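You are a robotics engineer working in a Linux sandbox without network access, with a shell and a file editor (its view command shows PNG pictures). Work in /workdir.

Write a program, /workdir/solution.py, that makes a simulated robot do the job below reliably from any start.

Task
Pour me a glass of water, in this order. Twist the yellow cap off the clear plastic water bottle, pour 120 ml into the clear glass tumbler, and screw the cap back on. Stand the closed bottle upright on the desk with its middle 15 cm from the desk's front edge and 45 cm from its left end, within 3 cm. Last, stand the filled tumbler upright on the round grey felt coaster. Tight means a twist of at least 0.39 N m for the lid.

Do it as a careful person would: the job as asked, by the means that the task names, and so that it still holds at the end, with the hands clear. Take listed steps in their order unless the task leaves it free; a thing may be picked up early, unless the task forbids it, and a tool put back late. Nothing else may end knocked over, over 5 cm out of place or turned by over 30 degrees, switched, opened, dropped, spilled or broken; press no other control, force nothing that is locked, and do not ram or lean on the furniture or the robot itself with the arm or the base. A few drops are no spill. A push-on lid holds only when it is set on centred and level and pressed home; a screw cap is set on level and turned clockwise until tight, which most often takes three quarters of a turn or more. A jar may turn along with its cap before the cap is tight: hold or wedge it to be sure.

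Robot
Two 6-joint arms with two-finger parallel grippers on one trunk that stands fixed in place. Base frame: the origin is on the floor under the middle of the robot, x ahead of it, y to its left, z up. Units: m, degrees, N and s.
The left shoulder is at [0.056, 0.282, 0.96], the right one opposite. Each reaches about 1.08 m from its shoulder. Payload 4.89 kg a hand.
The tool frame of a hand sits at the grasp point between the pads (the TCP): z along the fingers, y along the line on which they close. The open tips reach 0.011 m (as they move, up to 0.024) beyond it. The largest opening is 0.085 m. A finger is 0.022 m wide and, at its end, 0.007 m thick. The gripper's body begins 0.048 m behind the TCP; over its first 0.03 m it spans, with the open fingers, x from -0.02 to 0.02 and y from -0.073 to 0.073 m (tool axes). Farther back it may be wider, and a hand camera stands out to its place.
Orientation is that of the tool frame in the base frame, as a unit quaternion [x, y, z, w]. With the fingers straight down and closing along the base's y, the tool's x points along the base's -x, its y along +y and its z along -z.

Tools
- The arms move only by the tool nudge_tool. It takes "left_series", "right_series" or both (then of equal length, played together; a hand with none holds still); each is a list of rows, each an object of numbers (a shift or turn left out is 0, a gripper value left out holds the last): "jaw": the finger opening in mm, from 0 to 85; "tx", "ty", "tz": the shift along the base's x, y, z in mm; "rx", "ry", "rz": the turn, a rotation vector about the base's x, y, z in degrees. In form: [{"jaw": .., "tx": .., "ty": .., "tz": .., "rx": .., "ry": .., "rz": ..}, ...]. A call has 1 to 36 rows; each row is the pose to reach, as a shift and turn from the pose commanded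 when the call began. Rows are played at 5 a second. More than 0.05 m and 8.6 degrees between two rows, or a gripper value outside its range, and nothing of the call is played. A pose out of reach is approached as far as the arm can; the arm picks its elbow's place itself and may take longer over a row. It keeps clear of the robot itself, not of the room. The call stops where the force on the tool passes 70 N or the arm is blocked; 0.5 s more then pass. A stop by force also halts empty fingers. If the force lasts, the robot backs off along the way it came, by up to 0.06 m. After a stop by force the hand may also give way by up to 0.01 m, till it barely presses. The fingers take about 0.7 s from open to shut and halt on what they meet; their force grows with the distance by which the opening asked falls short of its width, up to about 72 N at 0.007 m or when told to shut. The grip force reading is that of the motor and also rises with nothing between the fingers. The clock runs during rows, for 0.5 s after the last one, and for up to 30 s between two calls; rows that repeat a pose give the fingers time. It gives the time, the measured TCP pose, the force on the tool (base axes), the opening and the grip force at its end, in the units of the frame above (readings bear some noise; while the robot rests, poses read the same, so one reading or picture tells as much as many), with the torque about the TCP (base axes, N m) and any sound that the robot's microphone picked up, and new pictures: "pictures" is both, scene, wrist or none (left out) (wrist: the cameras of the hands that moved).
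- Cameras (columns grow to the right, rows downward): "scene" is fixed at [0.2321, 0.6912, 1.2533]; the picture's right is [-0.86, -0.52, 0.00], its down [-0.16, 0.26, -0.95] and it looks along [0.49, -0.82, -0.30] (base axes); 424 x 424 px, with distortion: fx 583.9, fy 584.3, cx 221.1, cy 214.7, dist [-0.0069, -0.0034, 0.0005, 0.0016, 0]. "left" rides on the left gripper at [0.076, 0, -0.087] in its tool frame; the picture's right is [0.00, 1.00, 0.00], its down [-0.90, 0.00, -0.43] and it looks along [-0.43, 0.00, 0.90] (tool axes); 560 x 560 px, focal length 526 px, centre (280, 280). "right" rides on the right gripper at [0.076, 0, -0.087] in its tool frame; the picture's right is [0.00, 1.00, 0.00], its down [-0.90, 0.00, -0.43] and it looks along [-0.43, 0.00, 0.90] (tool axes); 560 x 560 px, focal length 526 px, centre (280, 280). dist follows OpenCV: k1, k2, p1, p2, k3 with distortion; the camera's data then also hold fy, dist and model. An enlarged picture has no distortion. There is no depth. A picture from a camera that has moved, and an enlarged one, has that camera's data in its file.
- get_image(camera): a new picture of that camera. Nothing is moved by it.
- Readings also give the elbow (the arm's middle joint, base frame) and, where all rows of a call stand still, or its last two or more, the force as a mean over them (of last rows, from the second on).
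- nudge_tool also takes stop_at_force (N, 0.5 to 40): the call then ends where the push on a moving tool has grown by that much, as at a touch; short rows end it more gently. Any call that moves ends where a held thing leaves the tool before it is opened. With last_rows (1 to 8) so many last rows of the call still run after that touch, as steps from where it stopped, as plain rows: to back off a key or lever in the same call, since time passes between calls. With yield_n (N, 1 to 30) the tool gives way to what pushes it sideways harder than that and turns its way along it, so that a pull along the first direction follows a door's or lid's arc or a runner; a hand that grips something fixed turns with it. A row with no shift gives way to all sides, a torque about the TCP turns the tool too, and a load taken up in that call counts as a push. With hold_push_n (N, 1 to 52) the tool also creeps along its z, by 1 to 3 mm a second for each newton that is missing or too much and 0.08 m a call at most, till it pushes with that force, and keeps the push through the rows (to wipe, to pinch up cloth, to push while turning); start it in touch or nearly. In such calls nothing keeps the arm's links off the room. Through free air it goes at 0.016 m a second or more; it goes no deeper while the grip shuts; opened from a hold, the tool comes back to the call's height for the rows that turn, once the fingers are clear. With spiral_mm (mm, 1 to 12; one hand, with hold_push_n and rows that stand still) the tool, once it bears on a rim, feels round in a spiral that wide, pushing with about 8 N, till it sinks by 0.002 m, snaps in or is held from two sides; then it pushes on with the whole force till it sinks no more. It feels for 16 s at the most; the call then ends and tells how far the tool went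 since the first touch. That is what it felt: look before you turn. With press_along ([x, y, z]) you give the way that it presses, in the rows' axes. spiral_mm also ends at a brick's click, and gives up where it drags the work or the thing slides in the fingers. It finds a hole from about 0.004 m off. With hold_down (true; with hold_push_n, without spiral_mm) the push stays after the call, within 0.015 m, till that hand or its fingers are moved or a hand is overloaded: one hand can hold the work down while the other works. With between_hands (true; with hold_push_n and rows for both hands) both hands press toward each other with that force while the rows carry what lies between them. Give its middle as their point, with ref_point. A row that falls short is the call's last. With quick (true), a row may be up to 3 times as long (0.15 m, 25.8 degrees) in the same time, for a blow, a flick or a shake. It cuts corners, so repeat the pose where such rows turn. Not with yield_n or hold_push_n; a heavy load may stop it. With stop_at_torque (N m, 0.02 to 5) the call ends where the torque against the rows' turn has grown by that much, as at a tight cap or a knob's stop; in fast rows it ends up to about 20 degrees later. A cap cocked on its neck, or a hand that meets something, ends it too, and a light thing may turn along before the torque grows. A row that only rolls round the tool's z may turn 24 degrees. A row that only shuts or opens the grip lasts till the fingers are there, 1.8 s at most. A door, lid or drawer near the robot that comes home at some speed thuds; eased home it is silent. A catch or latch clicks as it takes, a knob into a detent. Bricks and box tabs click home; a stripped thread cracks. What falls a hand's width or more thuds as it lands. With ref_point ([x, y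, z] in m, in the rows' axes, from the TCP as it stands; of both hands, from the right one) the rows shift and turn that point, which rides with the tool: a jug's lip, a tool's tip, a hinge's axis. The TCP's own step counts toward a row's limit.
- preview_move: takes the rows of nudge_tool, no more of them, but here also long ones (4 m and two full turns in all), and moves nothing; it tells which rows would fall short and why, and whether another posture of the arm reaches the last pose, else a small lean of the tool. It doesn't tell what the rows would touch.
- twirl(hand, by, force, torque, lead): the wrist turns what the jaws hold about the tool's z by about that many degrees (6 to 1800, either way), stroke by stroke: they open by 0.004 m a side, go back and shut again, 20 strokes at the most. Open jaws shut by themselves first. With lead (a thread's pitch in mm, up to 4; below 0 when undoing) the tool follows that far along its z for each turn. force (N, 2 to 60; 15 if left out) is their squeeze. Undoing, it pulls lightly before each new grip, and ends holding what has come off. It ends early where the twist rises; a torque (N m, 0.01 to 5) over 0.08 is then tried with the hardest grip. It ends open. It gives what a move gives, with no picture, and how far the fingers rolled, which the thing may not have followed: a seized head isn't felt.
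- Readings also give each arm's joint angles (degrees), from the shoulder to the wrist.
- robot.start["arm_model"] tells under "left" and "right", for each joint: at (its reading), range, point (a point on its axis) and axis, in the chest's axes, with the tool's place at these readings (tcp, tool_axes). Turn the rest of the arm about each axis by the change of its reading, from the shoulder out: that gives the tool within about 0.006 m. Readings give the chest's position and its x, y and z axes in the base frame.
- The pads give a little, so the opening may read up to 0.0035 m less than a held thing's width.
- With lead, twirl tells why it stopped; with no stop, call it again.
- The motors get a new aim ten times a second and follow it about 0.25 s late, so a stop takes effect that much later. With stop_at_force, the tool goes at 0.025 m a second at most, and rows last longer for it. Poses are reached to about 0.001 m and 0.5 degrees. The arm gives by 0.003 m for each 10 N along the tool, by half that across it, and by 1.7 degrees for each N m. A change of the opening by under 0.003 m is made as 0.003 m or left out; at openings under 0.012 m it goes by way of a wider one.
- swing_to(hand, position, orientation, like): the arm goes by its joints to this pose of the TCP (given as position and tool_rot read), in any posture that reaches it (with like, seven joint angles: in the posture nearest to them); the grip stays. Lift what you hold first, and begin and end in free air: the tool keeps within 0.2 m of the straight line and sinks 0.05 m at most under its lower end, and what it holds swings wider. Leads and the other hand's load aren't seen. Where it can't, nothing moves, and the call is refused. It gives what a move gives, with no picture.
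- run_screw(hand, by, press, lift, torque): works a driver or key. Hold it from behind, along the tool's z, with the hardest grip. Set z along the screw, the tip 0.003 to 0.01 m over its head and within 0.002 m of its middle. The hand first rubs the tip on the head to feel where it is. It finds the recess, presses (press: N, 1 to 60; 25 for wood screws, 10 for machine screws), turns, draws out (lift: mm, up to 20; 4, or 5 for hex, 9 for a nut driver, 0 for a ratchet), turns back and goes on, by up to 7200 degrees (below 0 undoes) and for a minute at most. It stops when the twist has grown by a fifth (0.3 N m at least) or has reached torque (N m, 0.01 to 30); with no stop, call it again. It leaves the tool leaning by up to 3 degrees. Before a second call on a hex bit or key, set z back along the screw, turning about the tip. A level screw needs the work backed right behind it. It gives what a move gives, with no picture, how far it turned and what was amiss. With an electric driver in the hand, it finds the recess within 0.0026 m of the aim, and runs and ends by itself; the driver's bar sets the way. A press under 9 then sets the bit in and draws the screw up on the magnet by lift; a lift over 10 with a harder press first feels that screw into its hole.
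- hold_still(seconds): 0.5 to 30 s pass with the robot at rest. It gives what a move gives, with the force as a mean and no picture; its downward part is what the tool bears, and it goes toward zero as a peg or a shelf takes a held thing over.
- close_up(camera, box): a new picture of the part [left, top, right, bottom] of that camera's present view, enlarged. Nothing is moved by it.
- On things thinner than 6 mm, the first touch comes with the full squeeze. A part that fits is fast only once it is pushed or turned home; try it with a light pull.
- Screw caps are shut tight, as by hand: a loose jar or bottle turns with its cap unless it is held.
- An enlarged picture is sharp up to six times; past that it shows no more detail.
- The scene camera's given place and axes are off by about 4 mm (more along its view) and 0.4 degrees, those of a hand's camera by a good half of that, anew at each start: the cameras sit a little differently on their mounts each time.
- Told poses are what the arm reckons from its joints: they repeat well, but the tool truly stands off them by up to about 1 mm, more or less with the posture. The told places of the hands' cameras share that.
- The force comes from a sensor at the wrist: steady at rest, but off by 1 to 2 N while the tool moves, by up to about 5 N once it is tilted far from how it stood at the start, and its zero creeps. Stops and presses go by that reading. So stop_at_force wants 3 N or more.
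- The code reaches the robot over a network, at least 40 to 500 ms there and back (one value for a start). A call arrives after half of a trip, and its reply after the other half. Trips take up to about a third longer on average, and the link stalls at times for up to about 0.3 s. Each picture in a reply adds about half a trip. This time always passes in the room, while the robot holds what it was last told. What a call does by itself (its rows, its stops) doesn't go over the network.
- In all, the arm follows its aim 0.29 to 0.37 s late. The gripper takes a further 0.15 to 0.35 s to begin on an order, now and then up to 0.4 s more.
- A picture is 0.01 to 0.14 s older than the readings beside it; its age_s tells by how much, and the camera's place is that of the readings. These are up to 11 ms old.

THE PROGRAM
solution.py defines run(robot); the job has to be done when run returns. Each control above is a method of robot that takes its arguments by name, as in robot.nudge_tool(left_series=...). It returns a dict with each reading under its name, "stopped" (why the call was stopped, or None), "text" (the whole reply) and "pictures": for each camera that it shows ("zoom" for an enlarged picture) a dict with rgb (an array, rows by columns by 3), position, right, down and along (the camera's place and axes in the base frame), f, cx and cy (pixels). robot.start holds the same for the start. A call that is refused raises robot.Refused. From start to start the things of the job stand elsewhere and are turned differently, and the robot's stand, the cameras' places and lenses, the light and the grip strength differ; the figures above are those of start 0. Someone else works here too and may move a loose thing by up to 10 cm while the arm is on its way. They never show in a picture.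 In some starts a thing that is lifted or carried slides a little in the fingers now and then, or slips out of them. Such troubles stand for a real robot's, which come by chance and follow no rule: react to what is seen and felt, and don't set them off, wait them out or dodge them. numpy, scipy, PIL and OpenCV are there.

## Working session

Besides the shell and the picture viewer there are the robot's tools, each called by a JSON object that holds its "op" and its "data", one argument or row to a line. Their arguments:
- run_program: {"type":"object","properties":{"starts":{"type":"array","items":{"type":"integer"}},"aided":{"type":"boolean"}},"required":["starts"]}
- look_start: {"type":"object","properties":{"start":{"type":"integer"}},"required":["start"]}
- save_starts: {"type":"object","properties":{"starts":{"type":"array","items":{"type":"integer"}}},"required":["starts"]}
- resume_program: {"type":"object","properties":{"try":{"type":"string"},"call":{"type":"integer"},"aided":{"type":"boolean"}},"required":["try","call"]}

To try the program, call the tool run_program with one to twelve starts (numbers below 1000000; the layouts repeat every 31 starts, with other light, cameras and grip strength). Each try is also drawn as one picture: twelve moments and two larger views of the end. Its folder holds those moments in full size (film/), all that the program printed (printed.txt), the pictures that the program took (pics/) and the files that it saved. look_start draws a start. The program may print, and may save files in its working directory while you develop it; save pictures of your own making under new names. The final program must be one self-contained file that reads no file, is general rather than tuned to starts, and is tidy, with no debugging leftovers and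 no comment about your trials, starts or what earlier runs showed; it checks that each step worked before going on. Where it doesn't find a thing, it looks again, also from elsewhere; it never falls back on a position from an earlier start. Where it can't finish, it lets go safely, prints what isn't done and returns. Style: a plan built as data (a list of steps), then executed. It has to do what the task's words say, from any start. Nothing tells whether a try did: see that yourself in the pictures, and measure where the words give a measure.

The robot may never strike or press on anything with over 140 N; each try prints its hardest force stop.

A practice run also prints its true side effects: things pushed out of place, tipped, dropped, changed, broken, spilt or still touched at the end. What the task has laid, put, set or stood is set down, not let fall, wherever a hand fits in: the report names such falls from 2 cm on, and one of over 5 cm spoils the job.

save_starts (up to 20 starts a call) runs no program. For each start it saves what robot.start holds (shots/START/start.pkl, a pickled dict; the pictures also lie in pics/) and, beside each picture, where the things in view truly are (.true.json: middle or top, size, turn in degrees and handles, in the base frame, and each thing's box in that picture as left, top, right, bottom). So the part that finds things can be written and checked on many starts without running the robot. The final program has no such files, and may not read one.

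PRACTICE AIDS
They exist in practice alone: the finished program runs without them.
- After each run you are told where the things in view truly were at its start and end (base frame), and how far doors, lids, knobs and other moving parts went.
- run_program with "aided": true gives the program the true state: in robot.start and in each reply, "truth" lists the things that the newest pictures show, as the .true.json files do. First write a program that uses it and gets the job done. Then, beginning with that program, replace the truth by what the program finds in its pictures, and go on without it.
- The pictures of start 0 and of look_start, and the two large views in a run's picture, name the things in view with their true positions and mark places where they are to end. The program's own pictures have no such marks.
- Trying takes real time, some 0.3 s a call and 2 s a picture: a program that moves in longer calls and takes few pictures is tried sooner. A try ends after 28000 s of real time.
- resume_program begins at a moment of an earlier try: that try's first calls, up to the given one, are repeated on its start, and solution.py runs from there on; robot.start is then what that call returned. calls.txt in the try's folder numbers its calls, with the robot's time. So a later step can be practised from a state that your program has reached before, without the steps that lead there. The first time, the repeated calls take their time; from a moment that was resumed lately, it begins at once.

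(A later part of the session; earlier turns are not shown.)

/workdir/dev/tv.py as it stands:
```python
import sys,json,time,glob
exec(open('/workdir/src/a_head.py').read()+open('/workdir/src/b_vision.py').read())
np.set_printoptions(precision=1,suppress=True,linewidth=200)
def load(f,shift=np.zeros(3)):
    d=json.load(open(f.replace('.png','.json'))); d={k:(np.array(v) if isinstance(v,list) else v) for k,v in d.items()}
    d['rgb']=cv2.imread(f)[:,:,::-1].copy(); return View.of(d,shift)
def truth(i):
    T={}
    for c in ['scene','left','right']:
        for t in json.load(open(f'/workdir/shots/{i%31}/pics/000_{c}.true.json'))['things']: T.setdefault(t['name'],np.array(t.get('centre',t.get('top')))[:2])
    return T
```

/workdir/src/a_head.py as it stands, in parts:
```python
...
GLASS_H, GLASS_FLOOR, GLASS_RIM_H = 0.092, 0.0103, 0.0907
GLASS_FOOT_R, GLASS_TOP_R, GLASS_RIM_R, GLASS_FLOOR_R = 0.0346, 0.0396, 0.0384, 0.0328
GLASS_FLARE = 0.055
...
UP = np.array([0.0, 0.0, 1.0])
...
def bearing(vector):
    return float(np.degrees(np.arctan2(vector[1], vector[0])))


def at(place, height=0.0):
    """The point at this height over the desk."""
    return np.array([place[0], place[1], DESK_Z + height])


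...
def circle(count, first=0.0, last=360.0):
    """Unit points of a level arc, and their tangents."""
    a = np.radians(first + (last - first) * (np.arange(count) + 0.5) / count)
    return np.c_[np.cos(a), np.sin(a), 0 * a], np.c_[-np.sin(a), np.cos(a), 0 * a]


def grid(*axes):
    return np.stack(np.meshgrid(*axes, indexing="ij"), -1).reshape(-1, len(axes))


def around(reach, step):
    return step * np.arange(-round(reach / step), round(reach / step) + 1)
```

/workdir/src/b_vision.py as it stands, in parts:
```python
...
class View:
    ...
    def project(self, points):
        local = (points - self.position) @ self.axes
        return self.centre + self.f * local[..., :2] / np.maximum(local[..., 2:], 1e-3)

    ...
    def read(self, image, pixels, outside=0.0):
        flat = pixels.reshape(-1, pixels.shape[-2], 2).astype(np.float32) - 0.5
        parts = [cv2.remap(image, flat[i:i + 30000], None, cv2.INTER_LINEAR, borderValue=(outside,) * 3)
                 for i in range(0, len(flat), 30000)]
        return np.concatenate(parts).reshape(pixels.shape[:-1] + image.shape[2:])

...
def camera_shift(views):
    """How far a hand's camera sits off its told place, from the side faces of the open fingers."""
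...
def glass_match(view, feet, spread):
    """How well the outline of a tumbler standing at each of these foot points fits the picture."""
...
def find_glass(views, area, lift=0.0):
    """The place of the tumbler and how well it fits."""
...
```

View /tmp/m.png

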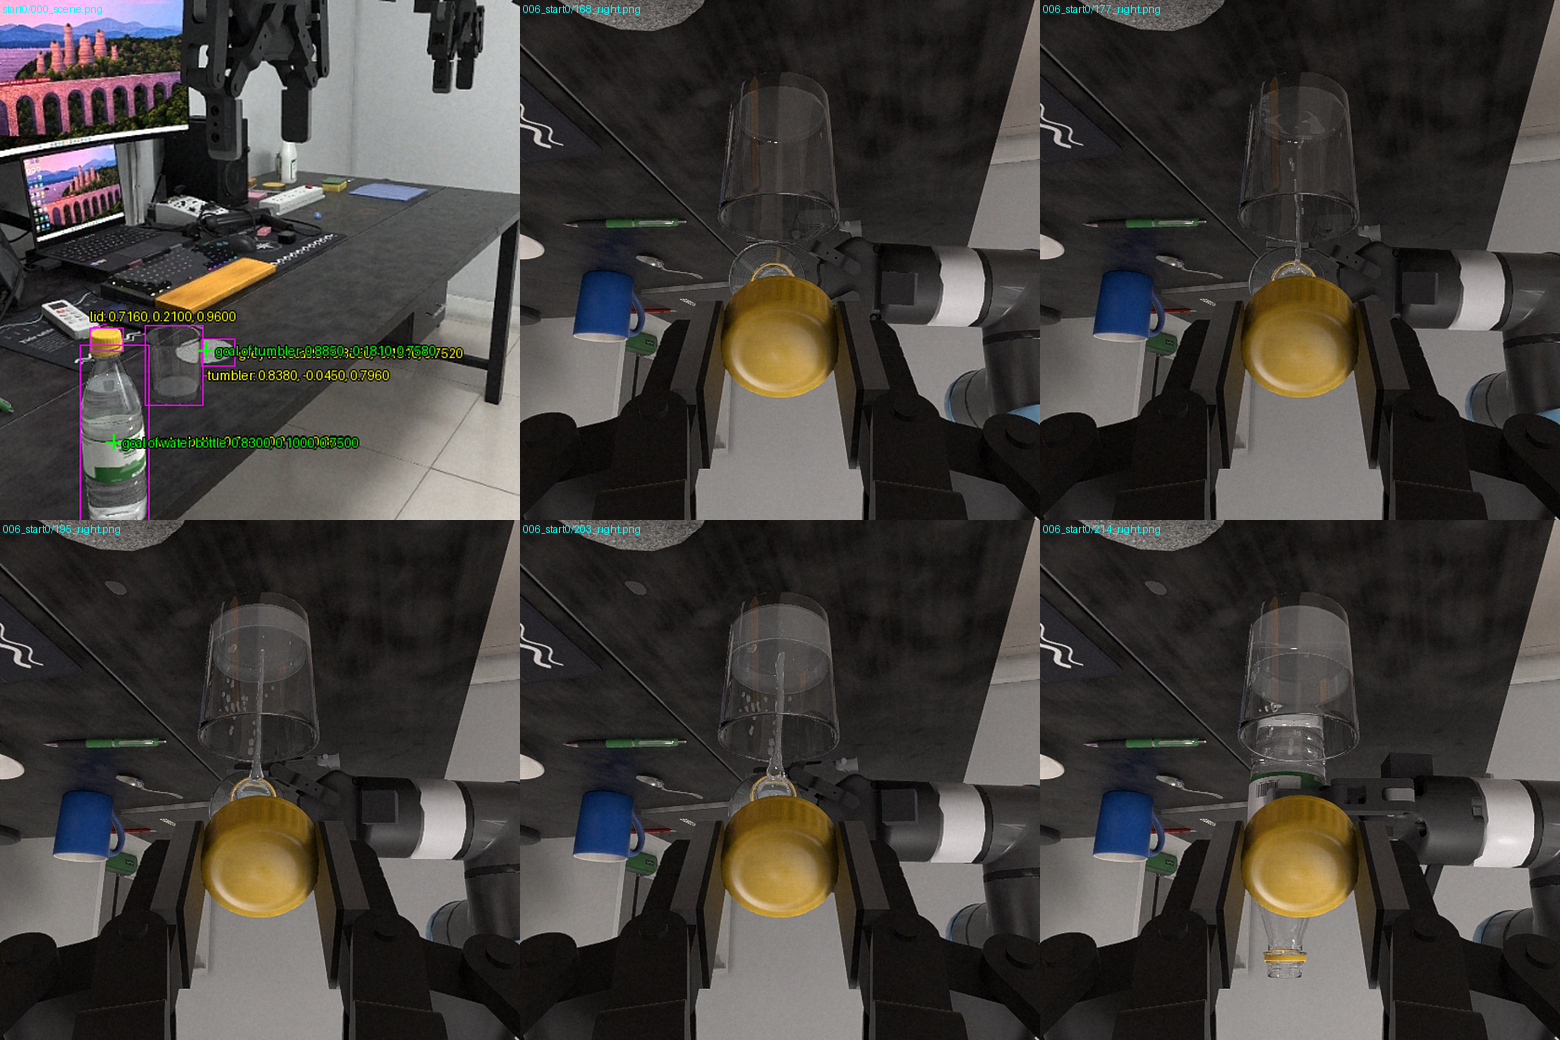

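```bash
cd /workdir; python3 -c "
import pickle,numpy as np
np.set_printoptions(precision=4,suppress=True,linewidth=200)
for s in (0,7):
  d=pickle.load(open(f'shots/{s}/start.pkl','rb'))
  print([k for k in d])
  for h in ('left','right'):
    m=d['arm_model'][h]
    for k,v in m.items(): print(h,k,np.array(v).tolist())
    print(d[h+'_joint angles'],d[h+'_position'],d[h+'_elbow'])
  print({k:d[k] for k in d if 'chest' in k})
"; cat runs/005_start0/printed.txt | cut -c1-260 | head -70; cat runs/009_start0/printed.txt | cut -c1-260
```

```text
['stopped', 'text', 'time', 'left_position', 'left_tool_rot', 'left_contact_force', 'left_moment', 'left_width', 'left_gripper_force', 'left_joint angles', 'left_elbow', 'right_position', 'right_tool_rot', 'right_contact_force', 'right_moment', 'right_width', 'right_gripper_force', 'right_joint angles', 'right_elbow', 'chest position', 'chest axes', 'pictures', 'arm_model']
left at [1.74, -7.46, 0.0, 90.57, 83.09, 89.99, 1.74]
left range [[-170.0, 170.0], [-95.0, 112.0], [0.0, 0.0], [2.0, 164.0], [-66.0, 273.0], [-170.0, 170.0], [-175.0, 175.0]]
left point [[0.06, 0.42, 0.0], [0.0558, 0.2821, 0.0], [0.0558, 0.2821, 0.0], [0.0046, 0.4147, 0.4214], [0.3936, 0.4028, 0.4684], [0.3897, 0.2759, 0.4684], [0.4897, 0.2729, 0.3684]]
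left axis [[0.0, 0.0, -1.0], [0.0304, 0.9995, 0.0], [0.0, 0.0, 0.0], [0.0304, 0.9995, 0.0], [-0.0304, -0.9995, 0.0], [0.9995, -0.0304, -0.0004], [0.0004, 0.0001, 1.0]]
left slides [False, False, False, False, False, False, False]
left tcp [0.4896, 0.2728, 0.2264]
left tool_axes [[-1.0, 0.0001, 0.0004], [0.0001, 1.0, -0.0001], [-0.0004, -0.0001, -1.0]]
[1.7, -7.5, 0.0, 90.6, 83.1, 90.0, 1.7] [0.49, 0.2726, 1.1864] [0.0049, 0.415, 1.381]
right at [7.59, -1.71, 0.0, 84.05, 82.3, 90.0, 7.63]
right range [[-170.0, 170.0], [-95.0, 112.0], [0.0, 0.0], [2.0, 164.0], [-66.0, 273.0], [-170.0, 170.0], [-175.0, 175.0]]
right point [[0.06, -0.42, 0.0], [0.0418, -0.2832, 0.0], [0.0418, -0.2832, 0.0], [0.0465, -0.4147, 0.4248], [0.4316, -0.3634, 0.4771], [0.4148, -0.2375, 0.4771], [0.5139, -0.2243, 0.377]]
right axis [[0.0, 0.0, 1.0], [-0.1321, 0.9912, 0.0], [0.0, 0.0, 0.0], [-0.1321, 0.9912, 0.0], [0.1321, -0.9912, 0.0], [-0.9912, -0.1321, 0.0007], [-0.0007, -0.0001, -1.0]]
right slides [False, False, False, False, False, False, False]
right tcp [0.5138, -0.2243, 0.235]
right tool_axes [[-1.0, 0.0006, 0.0007], [0.0006, 1.0, -0.0001], [-0.0007, -0.0001, -1.0]]
[7.6, -1.7, 0.0, 84.0, 82.3, 90.0, 7.6] [0.5138, -0.2243, 1.1949] [0.046, -0.4152, 1.3849]
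{'chest position': [-0.0001, -0.0, 0.9602], 'chest axes': [[1.0, -0.0002, 0.0], [0.0002, 1.0, 0.0], [0.0, 0.0, 1.0]]}
['stopped', 'text', 'time', 'left_position', 'left_tool_rot', 'left_contact_force', 'left_moment', 'left_width', 'left_gripper_force', 'left_joint angles', 'left_elbow', 'right_position', 'right_tool_rot', 'right_contact_force', 'right_moment', 'right_width', 'right_gripper_force', 'right_joint angles', 'right_elbow', 'chest position', 'chest axes', 'pictures', 'arm_model']
left at [1.72, -7.5, 0.0, 90.68, 83.15, 90.01, 1.7]
left range [[-170.0, 170.0], [-95.0, 112.0], [0.0, 0.0], [2.0, 164.0], [-66.0, 273.0], [-170.0, 170.0], [-175.0, 175.0]]
left point [[0.06, 0.42, 0.0], [0.0559, 0.2821, 0.0], [0.0559, 0.2821, 0.0], [0.0044, 0.4147, 0.4214], [0.3934, 0.403, 0.4679], [0.3896, 0.276, 0.4679], [0.4895, 0.2731, 0.3678]]
left axis [[0.0, 0.0, -1.0], [0.03, 0.9995, 0.0], [0.0, 0.0, 0.0], [0.03, 0.9995, 0.0], [-0.03, -0.9995, 0.0], [0.9995, -0.03, -0.0006], [0.0006, -0.0002, 1.0]]
left slides [False, False, False, False, False, False, False]
left tcp [0.4894, 0.2731, 0.2258]
left tool_axes [[-1.0, 0.0004, 0.0006], [0.0004, 1.0, 0.0002], [-0.0006, 0.0002, -1.0]]
[1.7, -7.5, 0.0, 90.7, 83.1, 90.0, 1.7] [0.4894, 0.2732, 1.1857] [0.004, 0.4152, 1.3811]
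right at [17.3, 7.99, 0.0, 85.41, 93.39, 89.99, 17.3]
right range [[-170.0, 170.0], [-95.0, 112.0], [0.0, 0.0], [2.0, 164.0], [-66.0, 273.0], [-170.0, 170.0], [-175.0, 175.0]]
right point [[0.06, -0.42, 0.0], [0.019, -0.2882, 0.0], [0.019, -0.2882, 0.0], [0.1143, -0.3958, 0.4209], [0.4879, -0.2794, 0.3976], [0.4502, -0.1582, 0.3976], [0.5456, -0.1284, 0.2976]]
right axis [[0.0, 0.0, 1.0], [-0.2973, 0.9548, 0.0], [0.0, 0.0, 0.0], [-0.2973, 0.9548, 0.0], [0.2973, -0.9548, 0.0], [-0.9548, -0.2973, 0.0001], [-0.0002, 0.0002, -1.0]]
right slides [False, False, False, False, False, False, False]
right tcp [0.5456, -0.1284, 0.1556]
right tool_axes [[-1.0, 0.0001, 0.0002], [0.0001, 1.0, 0.0002], [-0.0002, 0.0002, -1.0]]
[17.3, 8.0, 0.0, 85.4, 93.4, 90.0, 17.3] [0.5458, -0.1283, 1.1156] [0.114, -0.3958, 1.381]
{'chest position': [0.0002, -0.0002, 0.96], 'chest axes': [[1.0, 0.0, 0.0], [0.0, 1.0, 0.0], [0.0, 0.0, 1.0]]}
dict_keys(['stopped', 'text', 'time', 'left_position', 'left_tool_rot', 'left_contact_force', 'left_moment', 'left_width', 'left_gripper_force', 'left_joint angles', 'left_elbow', 'right_position', 'right_tool_rot', 'right_contact_force', 'right_moment', 'righ
down t=133.5 p=[0.7408, 0.05, 0.9779] q=[0.001, 1.0, 0.002, 0.002] F=[-0.1, 0.5, 0.0] M=[-0.08, -0.02, 0.02] w=0.0504 g=0.1 j=[25.3, 49.6, 0.0, 42.8, 92.6, 89.9, 25.3]
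grip t=135.8 p=[0.7409, 0.0501, 0.9779] q=[0.0, 1.0, 0.002, 0.002] F=[0.1, 0.6, 0.2] M=[-0.07, 0.06, 0.04] w=0.0312 g=41.7 j=[25.3, 49.6, 0.0, 42.7, 92.5, 89.9, 25.3]
 t=135.8 p=[0.7403, 0.0506, 0.84] q=[0.696, -0.123, 0.696, 0.122] F=[2.5, -2.7, -10.1] M=[-0.19, -0.67, 0.14] w=0.0632 g=41.8 j=[17.9, 44.5, 0.0, 101.1, 55.6, -88.0, -0.2]
    T {'name': 'water bottle', 'centre': [0.741, 0.05, 0.857], 'yaw': -104.0, 'tilt': 0, 'foot_top_z': [0.75, 0.963]}
    T {'name': 'tumbler', 'centre': [0.838, -0.045, 0.796], 'yaw': 95.0, 'tilt': 0, 'foot_top_z': [0.75, 0.842]}
    T {'name': 'lid', 'centre': [0.741, 0.05, 0.96], 'yaw': -104.0, 'tilt': 0, 'foot_top_z': [0.954, 0.967]}
    X ["right joints allow a turn about the tool's z of: [150.0, -200.0]"] mean [2.5, -2.5, -9.75] [0.04, 0.3, -0.05]
turn0 t=137.3 p=[0.7408, 0.0498, 0.9783] q=[-0.168, 0.986, 0.002, 0.0] F=[0.6, -0.4, 1.1] M=[-0.13, 0.05, -0.3] w=0.0312 g=41.3 j=[25.2, 49.7, 0.0, 42.5, 92.3, 89.8, 5.8]
    X ["right joints allow a turn about the tool's z of: [170.0, -180.0]"] mean None None
turn1 t=138.8 p=[0.7411, 0.0503, 0.9784] q=[-0.342, 0.94, 0.001, -0.001] F=[-0.2, 0.2, 0.2] M=[-0.07, -0.01, -0.03] w=0.0312 g=41.7 j=[25.3, 49.9, 0.0, 41.9, 91.8, 89.9, -14.7]
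    X ["right joints allow a turn about the tool's z of: [190.0, -160.0]"] mean None None
turn2 t=140.3 p=[0.7411, 0.0502, 0.9786] q=[-0.5, 0.866, 0.001, -0.001] F=[-0.3, 0.1, 0.5] M=[0.0, -0.01, -0.03] w=0.0312 g=41.9 j=[25.3, 49.9, 0.0, 41.9, 91.8, 89.8, -34.8]
    X ["right joints allow a turn about the tool's z of: [210.0, -140.0]"] mean None None
    T {'name': 'water bottle', 'centre': [0.741, 0.05, 0.857], 'yaw': -104.0, 'tilt': 0, 'foot_top_z': [0.75, 0.963]}
    T {'name': 'lid', 'centre': [0.741, 0.05, 0.961], 'yaw': -44.0, 'tilt': 0, 'foot_top_z': [0.954, 0.967]}
turn3 t=142.0 p=[0.7409, 0.05, 0.9789] q=[-0.643, 0.765, 0.002, -0.001] F=[0.1, 0.1, 0.0] M=[0.03, -0.04, -0.02] w=0.0312 g=41.2 j=[25.2, 49.9, 0.0, 41.9, 91.7, 89.8, -54.9]
    X ["right joints allow a turn about the tool's z of: [230.0, -120.0]"] mean None None
turn4 t=143.5 p=[0.7413, 0.0502, 0.9791] q=[0.765, -0.643, -0.004, 0.002] F=[0.0, 0.5, 0.0] M=[-0.07, 0.03, -0.04] w=0.0312 g=41.3 j=[25.2, 50.1, 0.0, 41.5, 91.3, 89.8, -74.6]
    X ["right joints allow a turn about the tool's z of: [250.0, -100.0]"] mean None None
turn5 t=145.0 p=[0.7412, 0.0502, 0.9793] q=[0.866, -0.501, -0.004, 0.001] F=[0.2, 0.2, 0.2] M=[0.0, 0.02, -0.01] w=0.0312 g=41.3 j=[25.2, 50.1, 0.0, 41.4, 91.2, 89.8, -94.7]
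    X ["right joints allow a turn about the tool's z of: [270.0, -80.0]"] mean None None
    T {'name': 'water bottle', 'centre': [0.741, 0.05, 0.857], 'yaw': -104.0, 'tilt': 0, 'foot_top_z': [0.75, 0.963]}
    T {'name': 'lid', 'centre': [0.741, 0.05, 0.961], 'yaw': 16.0, 'tilt': 0, 'foot_top_z': [0.955, 0.968]}
turn6 t=146.5 p=[0.7411, 0.05, 0.9796] q=[0.94, -0.342, -0.004, 0.001] F=[0.7, 0.6, 0.2] M=[-0.02, 0.04, -0.04] w=0.0312 g=40.9 j=[25.2, 50.2, 0.0, 41.3, 91.0, 89.8, -114.8]
    X ["right joints allow a turn about the tool's z of: [290.0, -60.0]"] mean None None
turn7 t=148.0 p=[0.7412, 0.0505, 0.9799] q=[0.985, -0.173, -0.005, 0.002] F=[0.2, 0.3, 0.3] M=[-0.06, 0.05, -0.05] w=0.0312 g=41.7 j=[25.3, 50.3, 0.0, 40.9, 90.7, 89.9, -134.9]
    X ["right joints allow a turn about the tool's z of: [310.0, -40.0]"] mean None None
turn8 t=149.5 p=[0.741, 0.0503, 0.9802] q=[1.0, -0.002, -0.003, 0.001] F=[0.1, 0.7, -0.2] M=[-0.06, 0.01, -0.05] w=0.0312 g=41.1 j=[25.3, 50.2, 0.0, 41.1, 90.9, 89.9, -154.5]
    X ["right joints allow a turn about the tool's z of: [330.0, -20.0]"] mean None None
    T {'name': 'water bottle', 'centre': [0.741, 0.05, 0.857], 'yaw': -104.0, 'tilt': 0, 'foot_top_z': [0.75, 0.963]}
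    T {'name': 'lid', 'centre': [0.741, 0.05, 0.962], 'yaw': 76.0, 'tilt': 0, 'foot_top_z': [0.956, 0.969]}
turn9 t=151.1 p=[0.7411, 0.0504, 0.9803] q=[0.985, 0.174, -0.004, 0.001] F=[-0.2, 0.7, 0.8] M=[-0.11, 0.07, -0.04] w=0.0312 g=41.4 j=[25.3, 50.3, 0.0, 41.0, 90.8, 90.0, -174.7]
    X ["right joints allow a turn about the tool's z of: [350.0, 0.0]"] mean None None
  STOP  it has come off its thread and is still held
twirl t=168.9 p=[0.7418, 0.0508, 0.9858] q=[1.0, -0.003, -0.004, 0.002] F=[0.5, 0.3, -0.4] M=[-0.05, 0.09, -0.02] w=0.0312 g=71.3 j=[25.3, 50.4, 0.0, 39.9, 89.9, 90.0, -154.4]
    X ['fingers rolled: -160.0', 'strokes: 2', 'stopped: it has come off its thread and is still held'] mean None None
    T {'name': 'water bottle', 'centre': [0.741, 0.05, 0.857], 'yaw': -104.0, 'tilt': 0, 'foot_top_z': [0.75, 0.963]}
    T {'name': 'tumbler', 'centre': [0.838, -0.045, 0.796], 'yaw': 95.0, 'tilt': 0, 'foot_top_z': [0.75, 0.842]}
    T {'name': 'lid', 'centre': [0.742, 0.051, 0.968], 'yaw': -104.0, 'tilt': 0, 'foot_top_z': [0.961, 0.975]}
    T {'name': 'water bottle', 'centre': [0.741, 0.05, 0.857], 'yaw': -104.0, 'tilt': 0, 'foot_top_z': [0.75, 0.963]}
    T {'name': 'tumbler', 'centre': [0.838, -0.045, 0.796], 'yaw': 95.0, 'tilt': 0, 'foot_top_z': [0.75, 0.842]}
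    T {'name': 'lid', 'centre': [0.742, 0.051, 0.968], 'yaw': -104.0, 'tilt': 0, 'foot_top_z': [0.961, 0.975]}
up t=171.1 p=[0.7417, 0.0505, 1.0166] q=[1.0, -0.003, -0.004, 0.002] F=[-0.2, 0.0, -0.3] M=[-0.03, -0.03, -0.02] w=0.0312 g=71.8 j=[25.3, 50.6, 0.0, 35.1, 85.2, 90.0, -154.4]
    X ["right joints allow a turn about the tool's z of: [330.0, -20.0]"] mean None None
    T {'name': 'water bottle', 'centre': [0.741, 0.05, 0.857], 'yaw': -104.0, 'tilt': 0, 'foot_top_z': [0.75, 0.963]}
    T {'name': 'tumbler', 'centre': [0.838, -0.045, 0.796], 'yaw': 95.0, 'tilt': 0, 'foot_top_z': [0.75, 0.842]}
    T {'name': 'lid', 'centre': [0.742, 0.051, 0.999], 'yaw': -104.0, 'tilt': 0, 'foot_top_z': [0.992, 1.005]}
above t 173.2 [0.7409, 0.05, 0.9933] F [0.1, 0.4, 0.4] M [-0.07, 0.0, -0.01] w 0.0312 72.0 j6 -154.9 LF [2.5, -2.8, -9.1] LM 0.15
  STOP move stopped in row 6 (right hand): the force on the tool changed by as much as was asked; the commanded pose now lies on the row's line, as far along as the tool got
off0 t 175.0 [0.742, 0.0503, 0.9875] F [-0.4, 0.3, 1.6] M [-0.07, -0.03, -0.01] w 0.0312 71.6 j6 -154.4 LF [2.5, -2.3, -10.3] LM 0.1
above t 176.8 [0.7431, 0.0499, 0.9937] F [-0.4, -0.1, 0.2] M [0.0, -0.06, 0.02] w 0.0312 72.2 j6 -155.0 LF [2.1, -2.2, -9.4] LM 0.09
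  STOP move stopped in row 6 (right hand): the force on the tool changed by as much as was asked; the commanded pose now lies on the row's line, as far along as the tool got
off2 t 178.6 [0.7426, 0.0508, 0.9876] F [-0.1, -0.2, 1.6] M [0.01, -0.01, 0.0] w 0.0312 71.5 j6 -154.4 LF [2.0, -2.5, -10.0] LM 0.12
above t 180.4 [0.7459, 0.0498, 0.9935] F [-0.4, 0.1, 0.3] M [0.0, -0.04, 0.0] w 0.0312 71.7 j6 -154.5 LF [2.4, -2.7, -9.3] LM 0.13
  STOP move stopped in row 7 (right hand): the force on the tool changed by as much as was asked; the commanded pose now lies on the row's line, as far along as the tool got
off4 t 182.3 [0.745, 0.0509, 0.9877] F [0.2, 0.2, 1.0] M [-0.01, -0.01, -0.01] w 0.0312 71.6 j6 -154.5 LF [1.5, -2.8, -10.8] LM 0.17
  STOP  stopped in row 5 (right hand): it sank and bears again, or is held from two sides; the commanded pose is now the measured one
spiral t 196.4 [0.7397, 0.0514, 0.9808] F [-0.5, -0.4, 0.7] M [-0.09, -0.01, -0.02] w 0.0312 71.6 j6 -154.3 LF [2.1, -1.8, -9.9] LM 0.18
    X ["right joints allow a turn about the tool's z of: [330.0, -20.0]", 'the right tool went since the first touch: [-0.0054, 0.0009, -0.0065]', 'stopped in row 5 (right hand): it sank and bears again, or is held from two sides; the commanded pose is now the
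    T {'name': 'lid', 'centre': [0.74, 0.051, 0.963], 'yaw': -104.0, 'tilt': 1, 'foot_top_z': [0.957, 0.97]}
  STOP move stopped in row 6 (right hand): the force on the tool changed by as much as was asked; the commanded pose now lies on the row's line, as far along as the tool got
set t 200.2 [0.7412, 0.0504, 0.9874] F [0.2, -0.1, 1.7] M [0.0, 0.04, 0.01] w 0.0312 71.3 j6 -154.5 LF [2.3, -2.6, -10.1] LM 0.16
  STOP  the twist at the wrist rose to the torque asked for
twirl t 242.2 [0.7407, 0.0499, 0.983] F [0.0, -0.1, 0.3] M [0.01, -0.01, -0.02] w 0.046 0.0 j6 6.5 LF [1.9, -2.7, -9.0] LM 0.22
    X ['fingers rolled: 564.0', 'strokes: 5', 'stopped: the twist at the wrist rose to the torque asked for'] mean [2.17, -2.95, -8.78] [0.29, 0.38, 0.54]
    T {'name': 'water bottle', 'centre': [0.74, 0.051, 0.857], 'yaw': -111.0, 'tilt': 1, 'foot_top_z': [0.75, 0.964]}
    T {'name': 'lid', 'centre': [0.741, 0.051, 0.96], 'yaw': 33.0, 'tilt': 1, 'foot_top_z': [0.954, 0.967]}
grip t 244.1 [0.7408, 0.05, 0.9831] F [0.2, 0.8, 0.8] M [0.05, 0.05, 0.04] w 0.0316 71.8 j6 6.4 LF [2.6, -3.4, -8.7] LM 0.12
more t 245.2 [0.7408, 0.0499, 0.9831] F [0.2, 0.2, 0.8] M [-0.02, 0.04, 0.44] w 0.0316 71.6 j6 7.3 LF [2.7, -3.0, -9.4] LM -0.29
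    X ["right joints allow a turn about the tool's z of: [160.0, -180.0]"] mean None None
more t 246.2 [0.7407, 0.0498, 0.9831] F [-0.1, -0.2, 0.0] M [-0.06, 0.04, 0.7] w 0.0316 71.7 j6 9.1 LF [2.8, -2.3, -5.7] LM -0.5
    X ["right joints allow a turn about the tool's z of: [160.0, -180.0]"] mean None None
    T {'name': 'water bottle', 'centre': [0.74, 0.05, 0.857], 'yaw': -112.0, 'tilt': 1, 'foot_top_z': [0.75, 0.964]}
    T {'name': 'lid', 'centre': [0.741, 0.05, 0.96], 'yaw': 30.0, 'tilt': 1, 'foot_top_z': [0.953, 0.967]}
back t 247.5 [0.7406, 0.0497, 0.9831] F [-0.3, 0.3, 0.2] M [-0.12, 0.01, -0.15] w 0.0316 71.2 j6 6.9 LF [3.2, -3.3, -4.8] LM 0.33
back t 248.6 [0.7406, 0.0499, 0.9831] F [-0.2, 0.3, 0.3] M [0.01, 0.04, -0.69] w 0.0316 71.9 j6 3.9 LF [3.0, -3.9, -5.2] LM 0.83
back t 249.7 [0.7405, 0.05, 0.9831] F [0.1, 0.8, 0.2] M [0.06, 0.13, -0.68] w 0.0316 71.5 j6 -0.6 LF [2.6, -3.6, -5.3] LM 0.85
back t 250.7 [0.7403, 0.0504, 0.9831] F [-0.1, 0.5, 0.5] M [0.21, 0.15, -0.55] w 0.0316 72.1 j6 -4.6 LF [2.1, -2.4, -5.6] LM 0.74
back t 251.8 [0.7404, 0.0501, 0.9831] F [-0.3, 0.9, 0.2] M [0.22, 0.17, -0.43] w 0.0316 71.5 j6 -8.9 LF [2.2, -2.5, -5.4] LM 0.65
back t 252.9 [0.7403, 0.0504, 0.9831] F [0.2, 0.9, 0.0] M [0.17, 0.22, -0.31] w 0.0316 72.4 j6 -12.8 LF [2.9, -3.2, -8.1] LM 0.53
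back t 254.0 [0.7407, 0.0502, 0.9832] F [0.5, 0.3, 0.3] M [0.3, 0.22, -0.16] w 0.0316 71.8 j6 -17.4 LF [2.0, -3.2, -10.5] LM 0.3
back t 255.1 [0.74, 0.05, 0.9834] F [0.3, 0.4, 0.4] M [0.12, 0.24, -0.03] w 0.0316 71.7 j6 -21.5 LF [2.4, -2.9, -9.5] LM 0.19
```

```bash
cd /workdir; cat runs/004_start0/printed.txt | cut -c1-260 | tail -62; cat runs/008_start0/printed.txt | cut -c1-240; ls runs/008_start0/pics; tail -30 runs/008_start0/calls.txt
```

```text
left_moment: [0.06, -0.48, 0.2]
left_width: 0.0852
left_gripper_force: 0.1
left_joint angles: [-0.6, -12.1, 0.0, 109.3, -13.2, -80.1, -3.9]
left_elbow: [-0.0291, 0.4119, 1.3759]
right_position: [0.5137, -0.2243, 1.1949]
right_tool_rot: [0.0, 1.0, 0.0, 0.0]
right_contact_force: [-0.2, 0.0, -0.3]
right_moment: [0.0, -0.03, 0.0]
right_width: 0.0852
right_gripper_force: 0.1
right_joint angles: [7.6, -1.7, 0.0, 84.1, 82.3, 90.0, 7.6]
right_elbow: [0.0461, -0.4149, 1.3849]
chest position: [-0.0002, -0.0, 0.9602]
chest axes: [[1.0, 0.0, 0.0001], [0.0, 1.0, 0.0], [-0.0001, 0.0, 1.0]]
pre t=38.0 p=[0.5292, 0.2783, 0.8803] q=[0.695, -0.122, 0.697, 0.124] F=[2.4, -2.3, -4.3] M=[-0.17, -0.62, 0.12] w=0.0852 g=0.1 j=[-19.0, 18.1, 0.0, 150.6, 78.9, -50.9, 0.3]
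2.00 times; it has an f, cx and cy of its own
{'position': array([0.4473, 0.3082, 0.9563]), 'right': array([-0.3426, -0.9395,  0.0025]), 'down': array([-0.4025,  0.1444, -0.904 ]), 'along': array([ 0.8489, -0.3107, -0.4277]), 'f': 1052.5, 'cx': 280.0, 'cy': 560.0, 'age_s': 0.024} (560, 560, 3)
at t=41.6 p=[0.716, 0.2104, 0.8397] q=[0.696, -0.125, 0.696, 0.125] F=[2.0, -2.5, -4.5] M=[-0.17, -0.66, 0.16] w=0.0852 g=0.1 j=[-1.1, 37.9, 0.0, 117.2, 65.0, -68.6, -0.1]
still t=43.2 p=[0.716, 0.2104, 0.8397] q=[0.696, -0.125, 0.696, 0.124] F=[2.1, -2.5, -4.1] M=[-0.17, -0.61, 0.16] w=0.0852 g=0.0 j=[-1.1, 37.9, 0.0, 117.2, 64.9, -68.6, -0.1]
still t=44.8 p=[0.716, 0.2104, 0.8397] q=[0.696, -0.125, 0.696, 0.124] F=[2.1, -2.8, -4.4] M=[-0.18, -0.64, 0.2] w=0.0852 g=0.1 j=[-1.1, 37.9, 0.0, 117.2, 64.9, -68.6, -0.1]
still t=46.4 p=[0.716, 0.2104, 0.8397] q=[0.696, -0.125, 0.696, 0.124] F=[2.2, -2.7, -4.3] M=[-0.18, -0.63, 0.18] w=0.0852 g=0.0 j=[-1.1, 37.9, 0.0, 117.2, 64.9, -68.6, -0.1]
grip t=48.7 p=[0.7159, 0.2102, 0.8397] q=[0.696, -0.126, 0.696, 0.123] F=[2.0, -3.2, -4.3] M=[-0.16, -0.65, 0.24] w=0.0632 g=41.7 j=[-1.1, 37.9, 0.0, 117.2, 65.0, -68.6, -0.2]
time: 48.7
left_position: [0.7159, 0.2102, 0.8397]
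left_tool_rot: [0.696, -0.126, 0.696, 0.123]
left_contact_force: [2.0, -3.2, -4.3]
left_mean force: [2.06, -2.87, -4.19]
left_moment: [-0.16, -0.65, 0.24]
left_width: 0.0632
left_gripper_force: 41.7
left_joint angles: [-1.1, 37.9, 0.0, 117.2, 65.0, -68.6, -0.2]
left_elbow: [0.3211, 0.4181, 1.295]
right_position: [0.5138, -0.2243, 1.1949]
right_tool_rot: [0.0, 1.0, 0.0, 0.0]
right_contact_force: [0.1, 0.2, -0.1]
right_mean force: [0.02, 0.29, -0.08]
right_moment: [-0.05, 0.0, -0.01]
right_width: 0.0852
right_gripper_force: 0.0
right_joint angles: [7.6, -1.7, 0.0, 84.1, 82.3, 90.0, 7.6]
right_elbow: [0.0461, -0.4149, 1.3849]
left joints allow a turn about the tool's z of: [170.0, -170.0]
chest position: [-0.0001, -0.0, 0.9602]
chest axes: [[1.0, 0.0, 0.0], [0.0, 1.0, 0.0], [0.0, 0.0, 1.0]]
lift t=49.9 p=[0.7156, 0.2102, 0.8699] q=[0.697, -0.119, 0.696, 0.126] F=[2.6, -2.7, -10.1] M=[-0.19, -0.75, 0.13] w=0.0632 g=41.9 j=[-0.8, 33.8, 0.0, 117.3, 61.0, -69.4, 0.5]
still t=51.0 p=[0.7156, 0.2101, 0.8696] q=[0.697, -0.119, 0.696, 0.125] F=[2.3, -2.7, -10.3] M=[-0.2, -0.76, 0.15] w=0.0632 g=41.5 j=[-0.8, 33.8, 0.0, 117.3, 61.1, -69.4, 0.5]
still t=52.1 p=[0.7156, 0.2101, 0.8696] q=[0.697, -0.118, 0.696, 0.124] F=[2.6, -2.8, -10.2] M=[-0.19, -0.75, 0.14] w=0.0632 g=41.7 j=[-0.8, 33.8, 0.0, 117.3, 61.1, -69.4, 0.5]
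still t=53.7 p=[0.7156, 0.2101, 0.8696] q=[0.697, -0.118, 0.696, 0.124] F=[2.6, -2.8, -10.5] M=[-0.21, -0.8, 0.14] w=0.0632 g=41.8 j=[-0.8, 33.8, 0.0, 117.3, 61.1, -69.4, 0.5]
still t=55.2 p=[0.7156, 0.2101, 0.8696] q=[0.697, -0.119, 0.696, 0.124] F=[2.7, -2.7, -10.3] M=[-0.2, -0.77, 0.13] w=0.0632 g=41.9 j=[-0.8, 33.8, 0.0, 117.3, 61.1, -69.4, 0.5]
still t=57.8 p=[0.7156, 0.2101, 0.8696] q=[0.697, -0.119, 0.696, 0.125] F=[2.6, -2.8, -10.2] M=[-0.18, -0.75, 0.15] w=0.0632 g=41.8 j=[-0.8, 33.8, 0.0, 117.3, 61.1, -69.4, 0.5]
still t=60.4 p=[0.7156, 0.2101, 0.8696] q=[0.697, -0.119, 0.696, 0.124] F=[2.6, -2.7, -10.2] M=[-0.19, -0.76, 0.13] w=0.0632 g=42.3 j=[-0.8, 33.8, 0.0, 117.3, 61.1, -69.4, 0.5]
still t=66.0 p=[0.7156, 0.2101, 0.8696] q=[0.697, -0.119, 0.696, 0.125] F=[2.3, -3.0, -10.4] M=[-0.2, -0.78, 0.2] w=0.0632 g=42.2 j=[-0.8, 33.8, 0.0, 117.3, 61.1, -69.4, 0.5]
still t=71.6 p=[0.7156, 0.2101, 0.8696] q=[0.697, -0.119, 0.696, 0.124] F=[2.4, -3.1, -10.5] M=[-0.21, -0.78, 0.2] w=0.0632 g=41.6 j=[-0.8, 33.8, 0.0, 117.3, 61.1, -69.4, 0.5]
still t=82.2 p=[0.7156, 0.2101, 0.8696] q=[0.697, -0.119, 0.696, 0.124] F=[2.4, -3.1, -10.0] M=[-0.19, -0.73, 0.19] w=0.0632 g=41.8 j=[-0.8, 33.8, 0.0, 117.3, 61.1, -69.4, 0.5]
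still t=92.8 p=[0.7156, 0.2101, 0.8696] q=[0.697, -0.118, 0.696, 0.124] F=[2.6, -3.0, -10.1] M=[-0.19, -0.73, 0.17] w=0.0632 g=41.9 j=[-0.8, 33.8, 0.0, 117.3, 61.1, -69.4, 0.5]
still t=123.3 p=[0.7156, 0.2101, 0.8696] q=[0.697, -0.118, 0.696, 0.125] F=[2.5, -2.8, -10.1] M=[-0.2, -0.74, 0.15] w=0.0632 g=41.5 j=[-0.8, 33.8, 0.0, 117.3, 61.1, -69.4, 0.5]
 t=125.4 p=[0.7403, 0.0492, 0.8604] q=[0.696, -0.123, 0.697, 0.121] F=[1.9, -2.2, -9.6] M=[-0.18, -0.65, 0.11] w=0.0632 g=42.2 j=[18.1, 42.2, 0.0, 101.1, 53.3, -88.2, -0.2]
  STOP move stopped in row 2 (left hand): the force on the tool changed by as much as was asked; the commanded pose now lies on the row's line, as far along as the tool got
down t=127.2 p=[0.7404, 0.0504, 0.8397] q=[0.696, -0.123, 0.697, 0.121] F=[2.4, -2.6, -8.3] M=[-0.19, -0.66, 0.1] w=0.0632 g=42.6 j=[17.9, 44.5, 0.0, 101.2, 55.6, -88.1, -0.1]
 t=131.6 p=[0.7396, 0.0498, 1.0303] q=[0.001, 1.0, -0.001, -0.001] F=[0.1, 0.0, 0.2] M=[-0.01, 0.01, -0.01] w=0.0852 g=0.1 j=[25.4, 50.1, 0.0, 34.1, 84.0, 90.1, 25.4]
[{'name': 'water bottle', 'centre': [0.741, 0.05, 0.857], 'size': [0.064, 0.064, 0.213], 'yaw': -104.0, 'tilt': 0, 'foot_top_z': [0.75, 0.963]}, {'name': 'tumbler', 'centre': [0.838, -0.045, 0.796], 'size': [0.08, 0.078, 0.092], 'yaw': 95.0, 'tilt': 0, 'foot_t
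 t=7.8 p=[0.7685, -0.0718, 0.8153] q=[-0.164, 0.898, 0.073, 0.402] F=[0.2, 0.8, -1.8] M=[0.03, -0.25, -0.12] w=0.0852 g=0.0 j=[15.1, 49.5, 0.0, 98.9, 196.4, 85.8, -3.7]
moved [0. 0. 0.]
 t=11.6 p=[0.838, -0.0448, 0.816] q=[-0.164, 0.898, 0.073, 0.401] F=[-0.5, 0.5, -1.6] M=[0.06, -0.29, -0.08] w=0.0852 g=0.0 j=[15.8, 55.4, 0.0, 84.1, 187.5, 86.3, -3.3]
    T {'name': 'tumbler', 'centre': [0.838, -0.045, 0.796], 'yaw': 95.0, 'tilt': 0, 'foot_top_z': [0.75, 0.842]}
 t=13.2 p=[0.838, -0.0452, 0.8163] q=[-0.167, 0.898, 0.075, 0.401] F=[-0.5, 0.9, -2.4] M=[-0.02, -0.37, -0.13] w=0.0772 g=41.4 j=[15.6, 55.3, 0.0, 84.2, 187.6, 85.9, -3.6]
    T {'name': 'tumbler', 'centre': [0.838, -0.045, 0.796], 'yaw': 96.0, 'tilt': 0, 'foot_top_z': [0.75, 0.842]}
 t=14.3 p=[0.8385, -0.045, 0.8555] q=[-0.162, 0.899, 0.073, 0.4] F=[0.1, 0.5, -4.8] M=[0.08, -0.31, -0.09] w=0.0772 g=41.4 j=[15.8, 51.4, 0.0, 84.6, 183.8, 86.4, -3.1]
    T {'name': 'tumbler', 'centre': [0.838, -0.045, 0.835], 'yaw': 95.0, 'tilt': 0, 'foot_top_z': [0.789, 0.882]}
    T {'name': 'tumbler', 'centre': [0.815, -0.195, 0.846], 'yaw': 86.0, 'tilt': 1, 'foot_top_z': [0.799, 0.892]}
    T {'name': 'grey felt coaster', 'centre': [0.885, -0.181, 0.752], 'yaw': 83.0, 'tilt': 0, 'foot_top_z': [0.75, 0.755]}
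  STOP move stopped in row 10 (right hand): the force on the tool changed by as much as was asked; the commanded pose now lies on the row's line, as far along as the tool got
 t=20.2 p=[0.8854, -0.1807, 0.8212] q=[-0.086, 0.909, 0.038, 0.407] F=[-0.4, 0.4, -4.1] M=[0.05, -0.29, -0.07] w=0.0772 g=42.3 j=[6.2, 54.5, 0.0, 85.1, 187.8, 86.6, -3.1]
    T {'name': 'tumbler', 'centre': [0.886, -0.181, 0.801], 'yaw': 86.0, 'tilt': 0, 'foot_top_z': [0.755, 0.847]}
    T {'name': 'grey felt coaster', 'centre': [0.885, -0.181, 0.752], 'yaw': 83.0, 'tilt': 0, 'foot_top_z': [0.75, 0.755]}
000_left.json
000_left.png
000_right.json
000_right.png
000_scene.json
000_scene.png
002_right.json
002_right.png
003_zoom.json
003_zoom.png
004_right.json
004_right.png
006_zoom.json
006_zoom.png
007_right.json
007_right.png
008_zoom.json
008_zoom.png
009_right.json
009_right.png
011_right.json
011_right.png
012_right.json
012_right.png
013_right.json
013_right.png
014_right.json
014_right.png
018_right.json
018_right.png
018_scene.json
018_scene.png
1 1.3 s nudge_tool
2 4.0 s nudge_tool
3 4.1 s close_up
4 6.1 s nudge_tool
5 6.2 s close_up
6 7.8 s nudge_tool
7 7.9 s close_up
8 11.6 s nudge_tool
9 13.2 s nudge_tool
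10 14.3 s nudge_tool
11 16.3 s nudge_tool
12 17.6 s nudge_tool
13 20.2 s nudge_tool
14 21.7 s nudge_tool
15 23.0 s nudge_tool
```

```bash
cd /workdir/dev; cat > t7.py <<'E'
from tv import *
import matplotlib; matplotlib.use('Agg'); import matplotlib.pyplot as plt
d='../runs/006_start0/pics/'
names=[138,149,168,177,186,195,203,214]
V=[load(f'{d}{n}_right.png') for n in names]
def fit_glass(view,place):
    foot=at(place)
    for reach,step,spread in ((0.004,0.001,1.5),(0.0012,0.0003,0.8)):
        feet=foot+grid(*[around(reach,step)]*3); s=glass_match(view,feet,spread); foot=feet[s.argmax()]
    return foot,s.max()
for v in V[:4]: f,s=fit_glass(v,(0.838,-0.045)); print(f*1000,s)
foot,_=fit_glass(V[0],(0.838,-0.045))
H=np.arange(-0.008,0.06,0.00025)
b=bearing(foot-V[0].position); ring=circle(64,b-70,b+70)[0]
P=foot+(GLASS_FLOOR_R+GLASS_FLARE*H)[:,None,None]*ring+(GLASS_FLOOR+H)[:,None,None]*UP
U=[v.read(cv2.GaussianBlur(v.grey,(0,0),0.6),v.project(P)) for v in V]
fig,ax=plt.subplots(3,len(V),figsize=(18,10))
for i,u in enumerate(U):
    ax[0,i].imshow(u,origin='lower',cmap='gray',vmin=20,vmax=110,aspect='auto',extent=(0,1,-8,60)); ax[0,i].set_title(names[i])
    ax[1,i].imshow(u-U[0],origin='lower',cmap='RdBu',vmin=-20,vmax=20,aspect='auto',extent=(0,1,-8,60))
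    ax[2,i].plot(np.median(u-U[0],1),H*1000); ax[2,i].set_xlim(-5,25); ax[2,i].grid()
plt.tight_layout(); plt.savefig('/tmp/m.png',dpi=80)
E
python3 t7.py; cat > t8.py <<'E'
from tv import *
for s in (0,9,14,15):
    T=truth(s)['tumbler']; d=f'../runs/008_start{s}/pics/'
    sh=camera_shift([load(d+'000_right.png'),load(d+'002_right.png')]); print(s,sh*1000)
    for n in ('002_right','003_zoom','004_right','006_zoom','007_right','008_zoom','009_right'):
        try: v=load(d+n+'.png',sh)
        except Exception as e: continue
        t=time.time(); g,val=find_glass([v],(T[0]-0.12,T[0]+0.12,T[1]-0.12,T[1]+0.12)); print('  ',n,(g-T)*1000,round(val,2),round(time.time()-t,2))
E
python3 t8.py
```

```text
0 [ 0.2  0.2 -1.6]
   002_right [-4. -2.] 0.46 0.06
   003_zoom [-3.5 -2. ] 0.63 0.06
   004_right [-4.  -1.5] 0.47 0.06
   006_zoom [-3.  -1.5] 0.58 0.06
   007_right [ 2.5 -1. ] 0.39 0.06
   008_zoom [ 0. -1.] 0.47 0.06
   009_right [-1. -1.] 0.41 0.06
9 [ 1.9  0.3 -4.9]
   002_right [ 0.5 -1.5] 0.41 0.05
   003_zoom [ 0.  -1.5] 0.58 0.06
   004_right [ 0. -1.] 0.55 0.06
   006_zoom [-0.5 -1.5] 0.56 0.06
   007_right [-3.  -1.5] 0.48 0.06
   008_zoom [-1.5 -0.5] 0.5 0.06
   009_right [-1.  -0.5] 0.45 0.06
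14 [-0.2  0.5  2.3]
   002_right [-1.5 -1.5] 0.44 0.06
   003_zoom [-2. -1.] 0.64 0.06
   004_right [-2.  0.] 0.59 0.06
   006_zoom [-1.5  0. ] 0.59 0.06
   007_right [3. 0.] 0.47 0.06
   008_zoom [-2.  -0.5] 0.58 0.06
   009_right [-1.  0.] 0.45 0.06
15 [ 1.2  0.2 -0.7]
   002_right [0. 0.] 0.47 0.06
   003_zoom [-1.  1.] 0.61 0.07
   006_zoom [-0.5  0.5] 0.72 0.06
   007_right [-2.5  0. ] 0.52 0.06
   008_zoom [-2.5  0.5] 0.5 0.06
   009_right [-0.5  0. ] 0.4 0.06Traceback (most recent call last):
  File "/workdir/dev/t7.py", line 2, in <module>
    import matplotlib; matplotlib.use('Agg'); import matplotlib.pyplot as plt
    ^^^^^^^^^^^^^^^^^
ModuleNotFoundError: No module named 'matplotlib'
```

View /tmp/m.png

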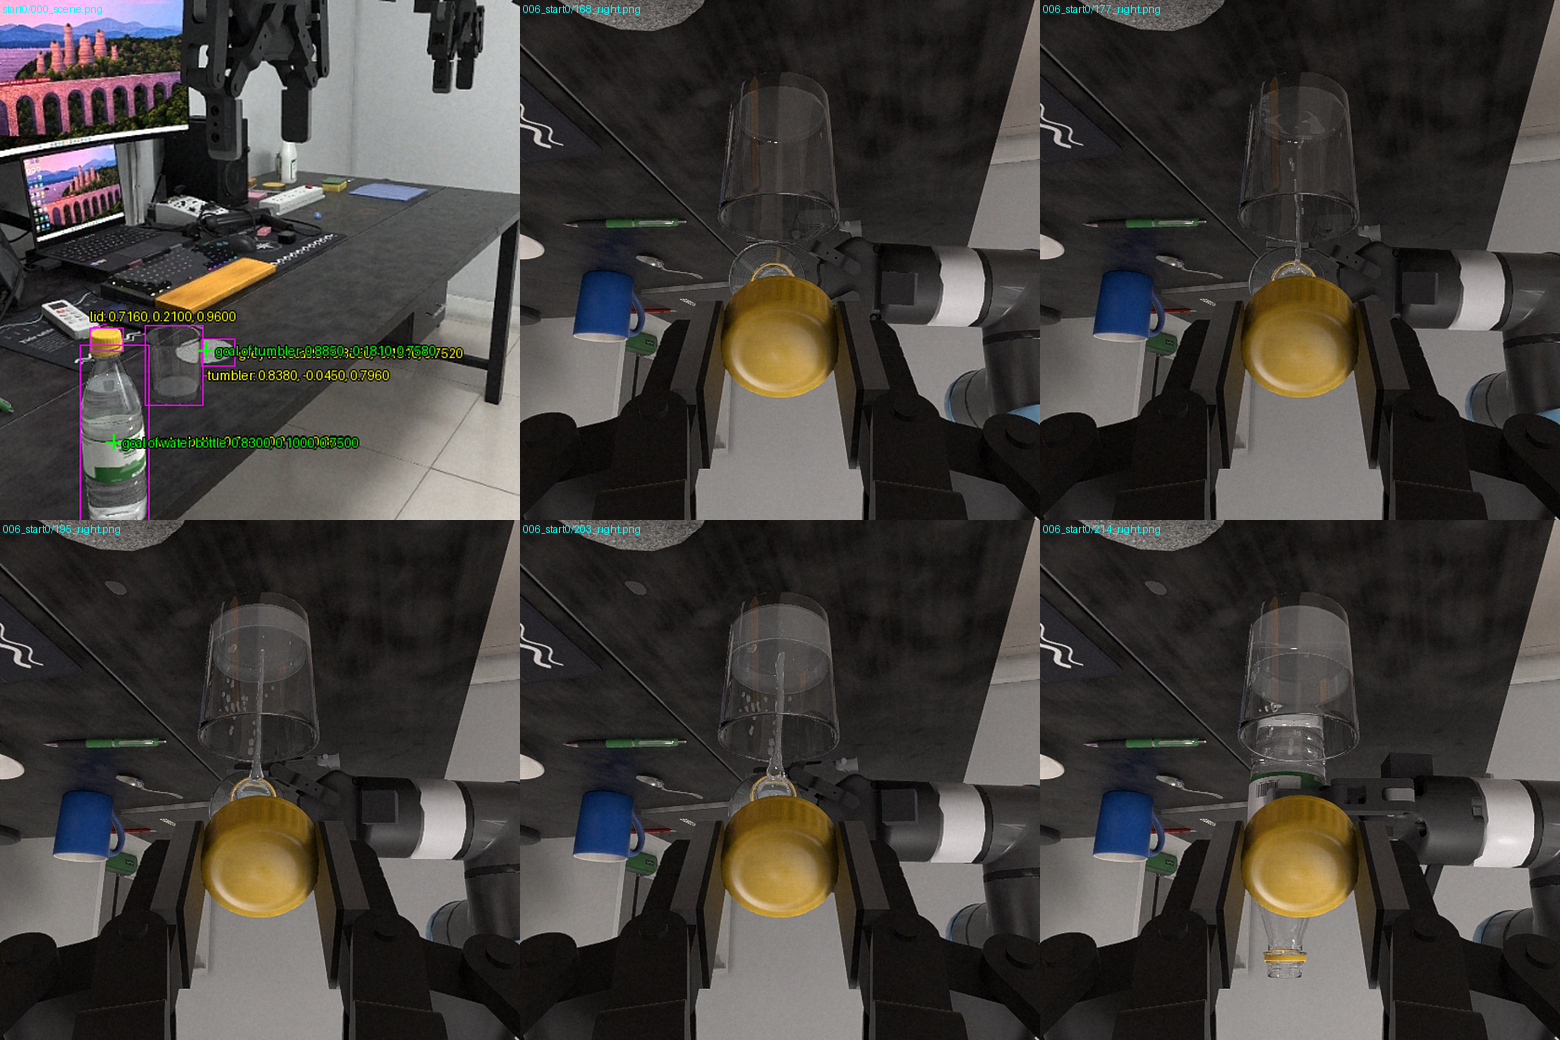

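```bash
cd /workdir/dev; cat > t7.py <<'E'
from tv import *
d='../runs/006_start0/pics/'
names=[138,149,168,177,186,195,203,214]
V=[load(f'{d}{n}_right.png') for n in names]
def fit_glass(view,place):
    foot=at(place)
    for reach,step,spread in ((0.004,0.001,1.5),(0.0012,0.0003,0.8)):
        feet=foot+grid(*[around(reach,step)]*3); s=glass_match(view,feet,spread); foot=feet[s.argmax()]
    return foot,s.max()
for v in V[:4]: f,s=fit_glass(v,(0.838,-0.045)); print(f*1000,s)
foot,_=fit_glass(V[0],(0.838,-0.045))
H=np.arange(-0.008,0.06,0.00025)
b=bearing(foot-V[0].position); ring=circle(64,b-70,b+70)[0]
P=foot+(GLASS_FLOOR_R+GLASS_FLARE*H)[:,None,None]*ring+(GLASS_FLOOR+H)[:,None,None]*UP
U=[v.read(cv2.GaussianBlur(v.grey,(0,0),0.6),v.project(P)) for v in V]
cols=[]
for u in U:
    a=cv2.resize(np.clip((u[::-1]-20)*3,0,255),(190,272)); b=cv2.resize(np.clip(100+(u-U[0])[::-1]*6,0,255),(190,272))
    c=np.full((272,190),255,np.float32); p=np.median(u-U[0],1)[::-1]
    for k in range(0,60,10): c[int(271-(k+8)*4)]=200
    c[:,30]=200
    cv2.polylines(c,[np.c_[30+p*6,np.arange(272)].astype(np.int32)],False,0)
    cols.append(np.vstack([a,b,c]))
cv2.imwrite('/tmp/m.png',np.hstack(cols).astype(np.uint8))
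E
python3 t7.py
```

```text
[837.  -48.3 749.3] 0.5404281020090212
[837.  -48.3 749.3] 0.4773145921295442
[836.7 -49.2 750.2] 0.4971270458354419
[836.7 -48.3 749.6] 0.4866667099964026
```

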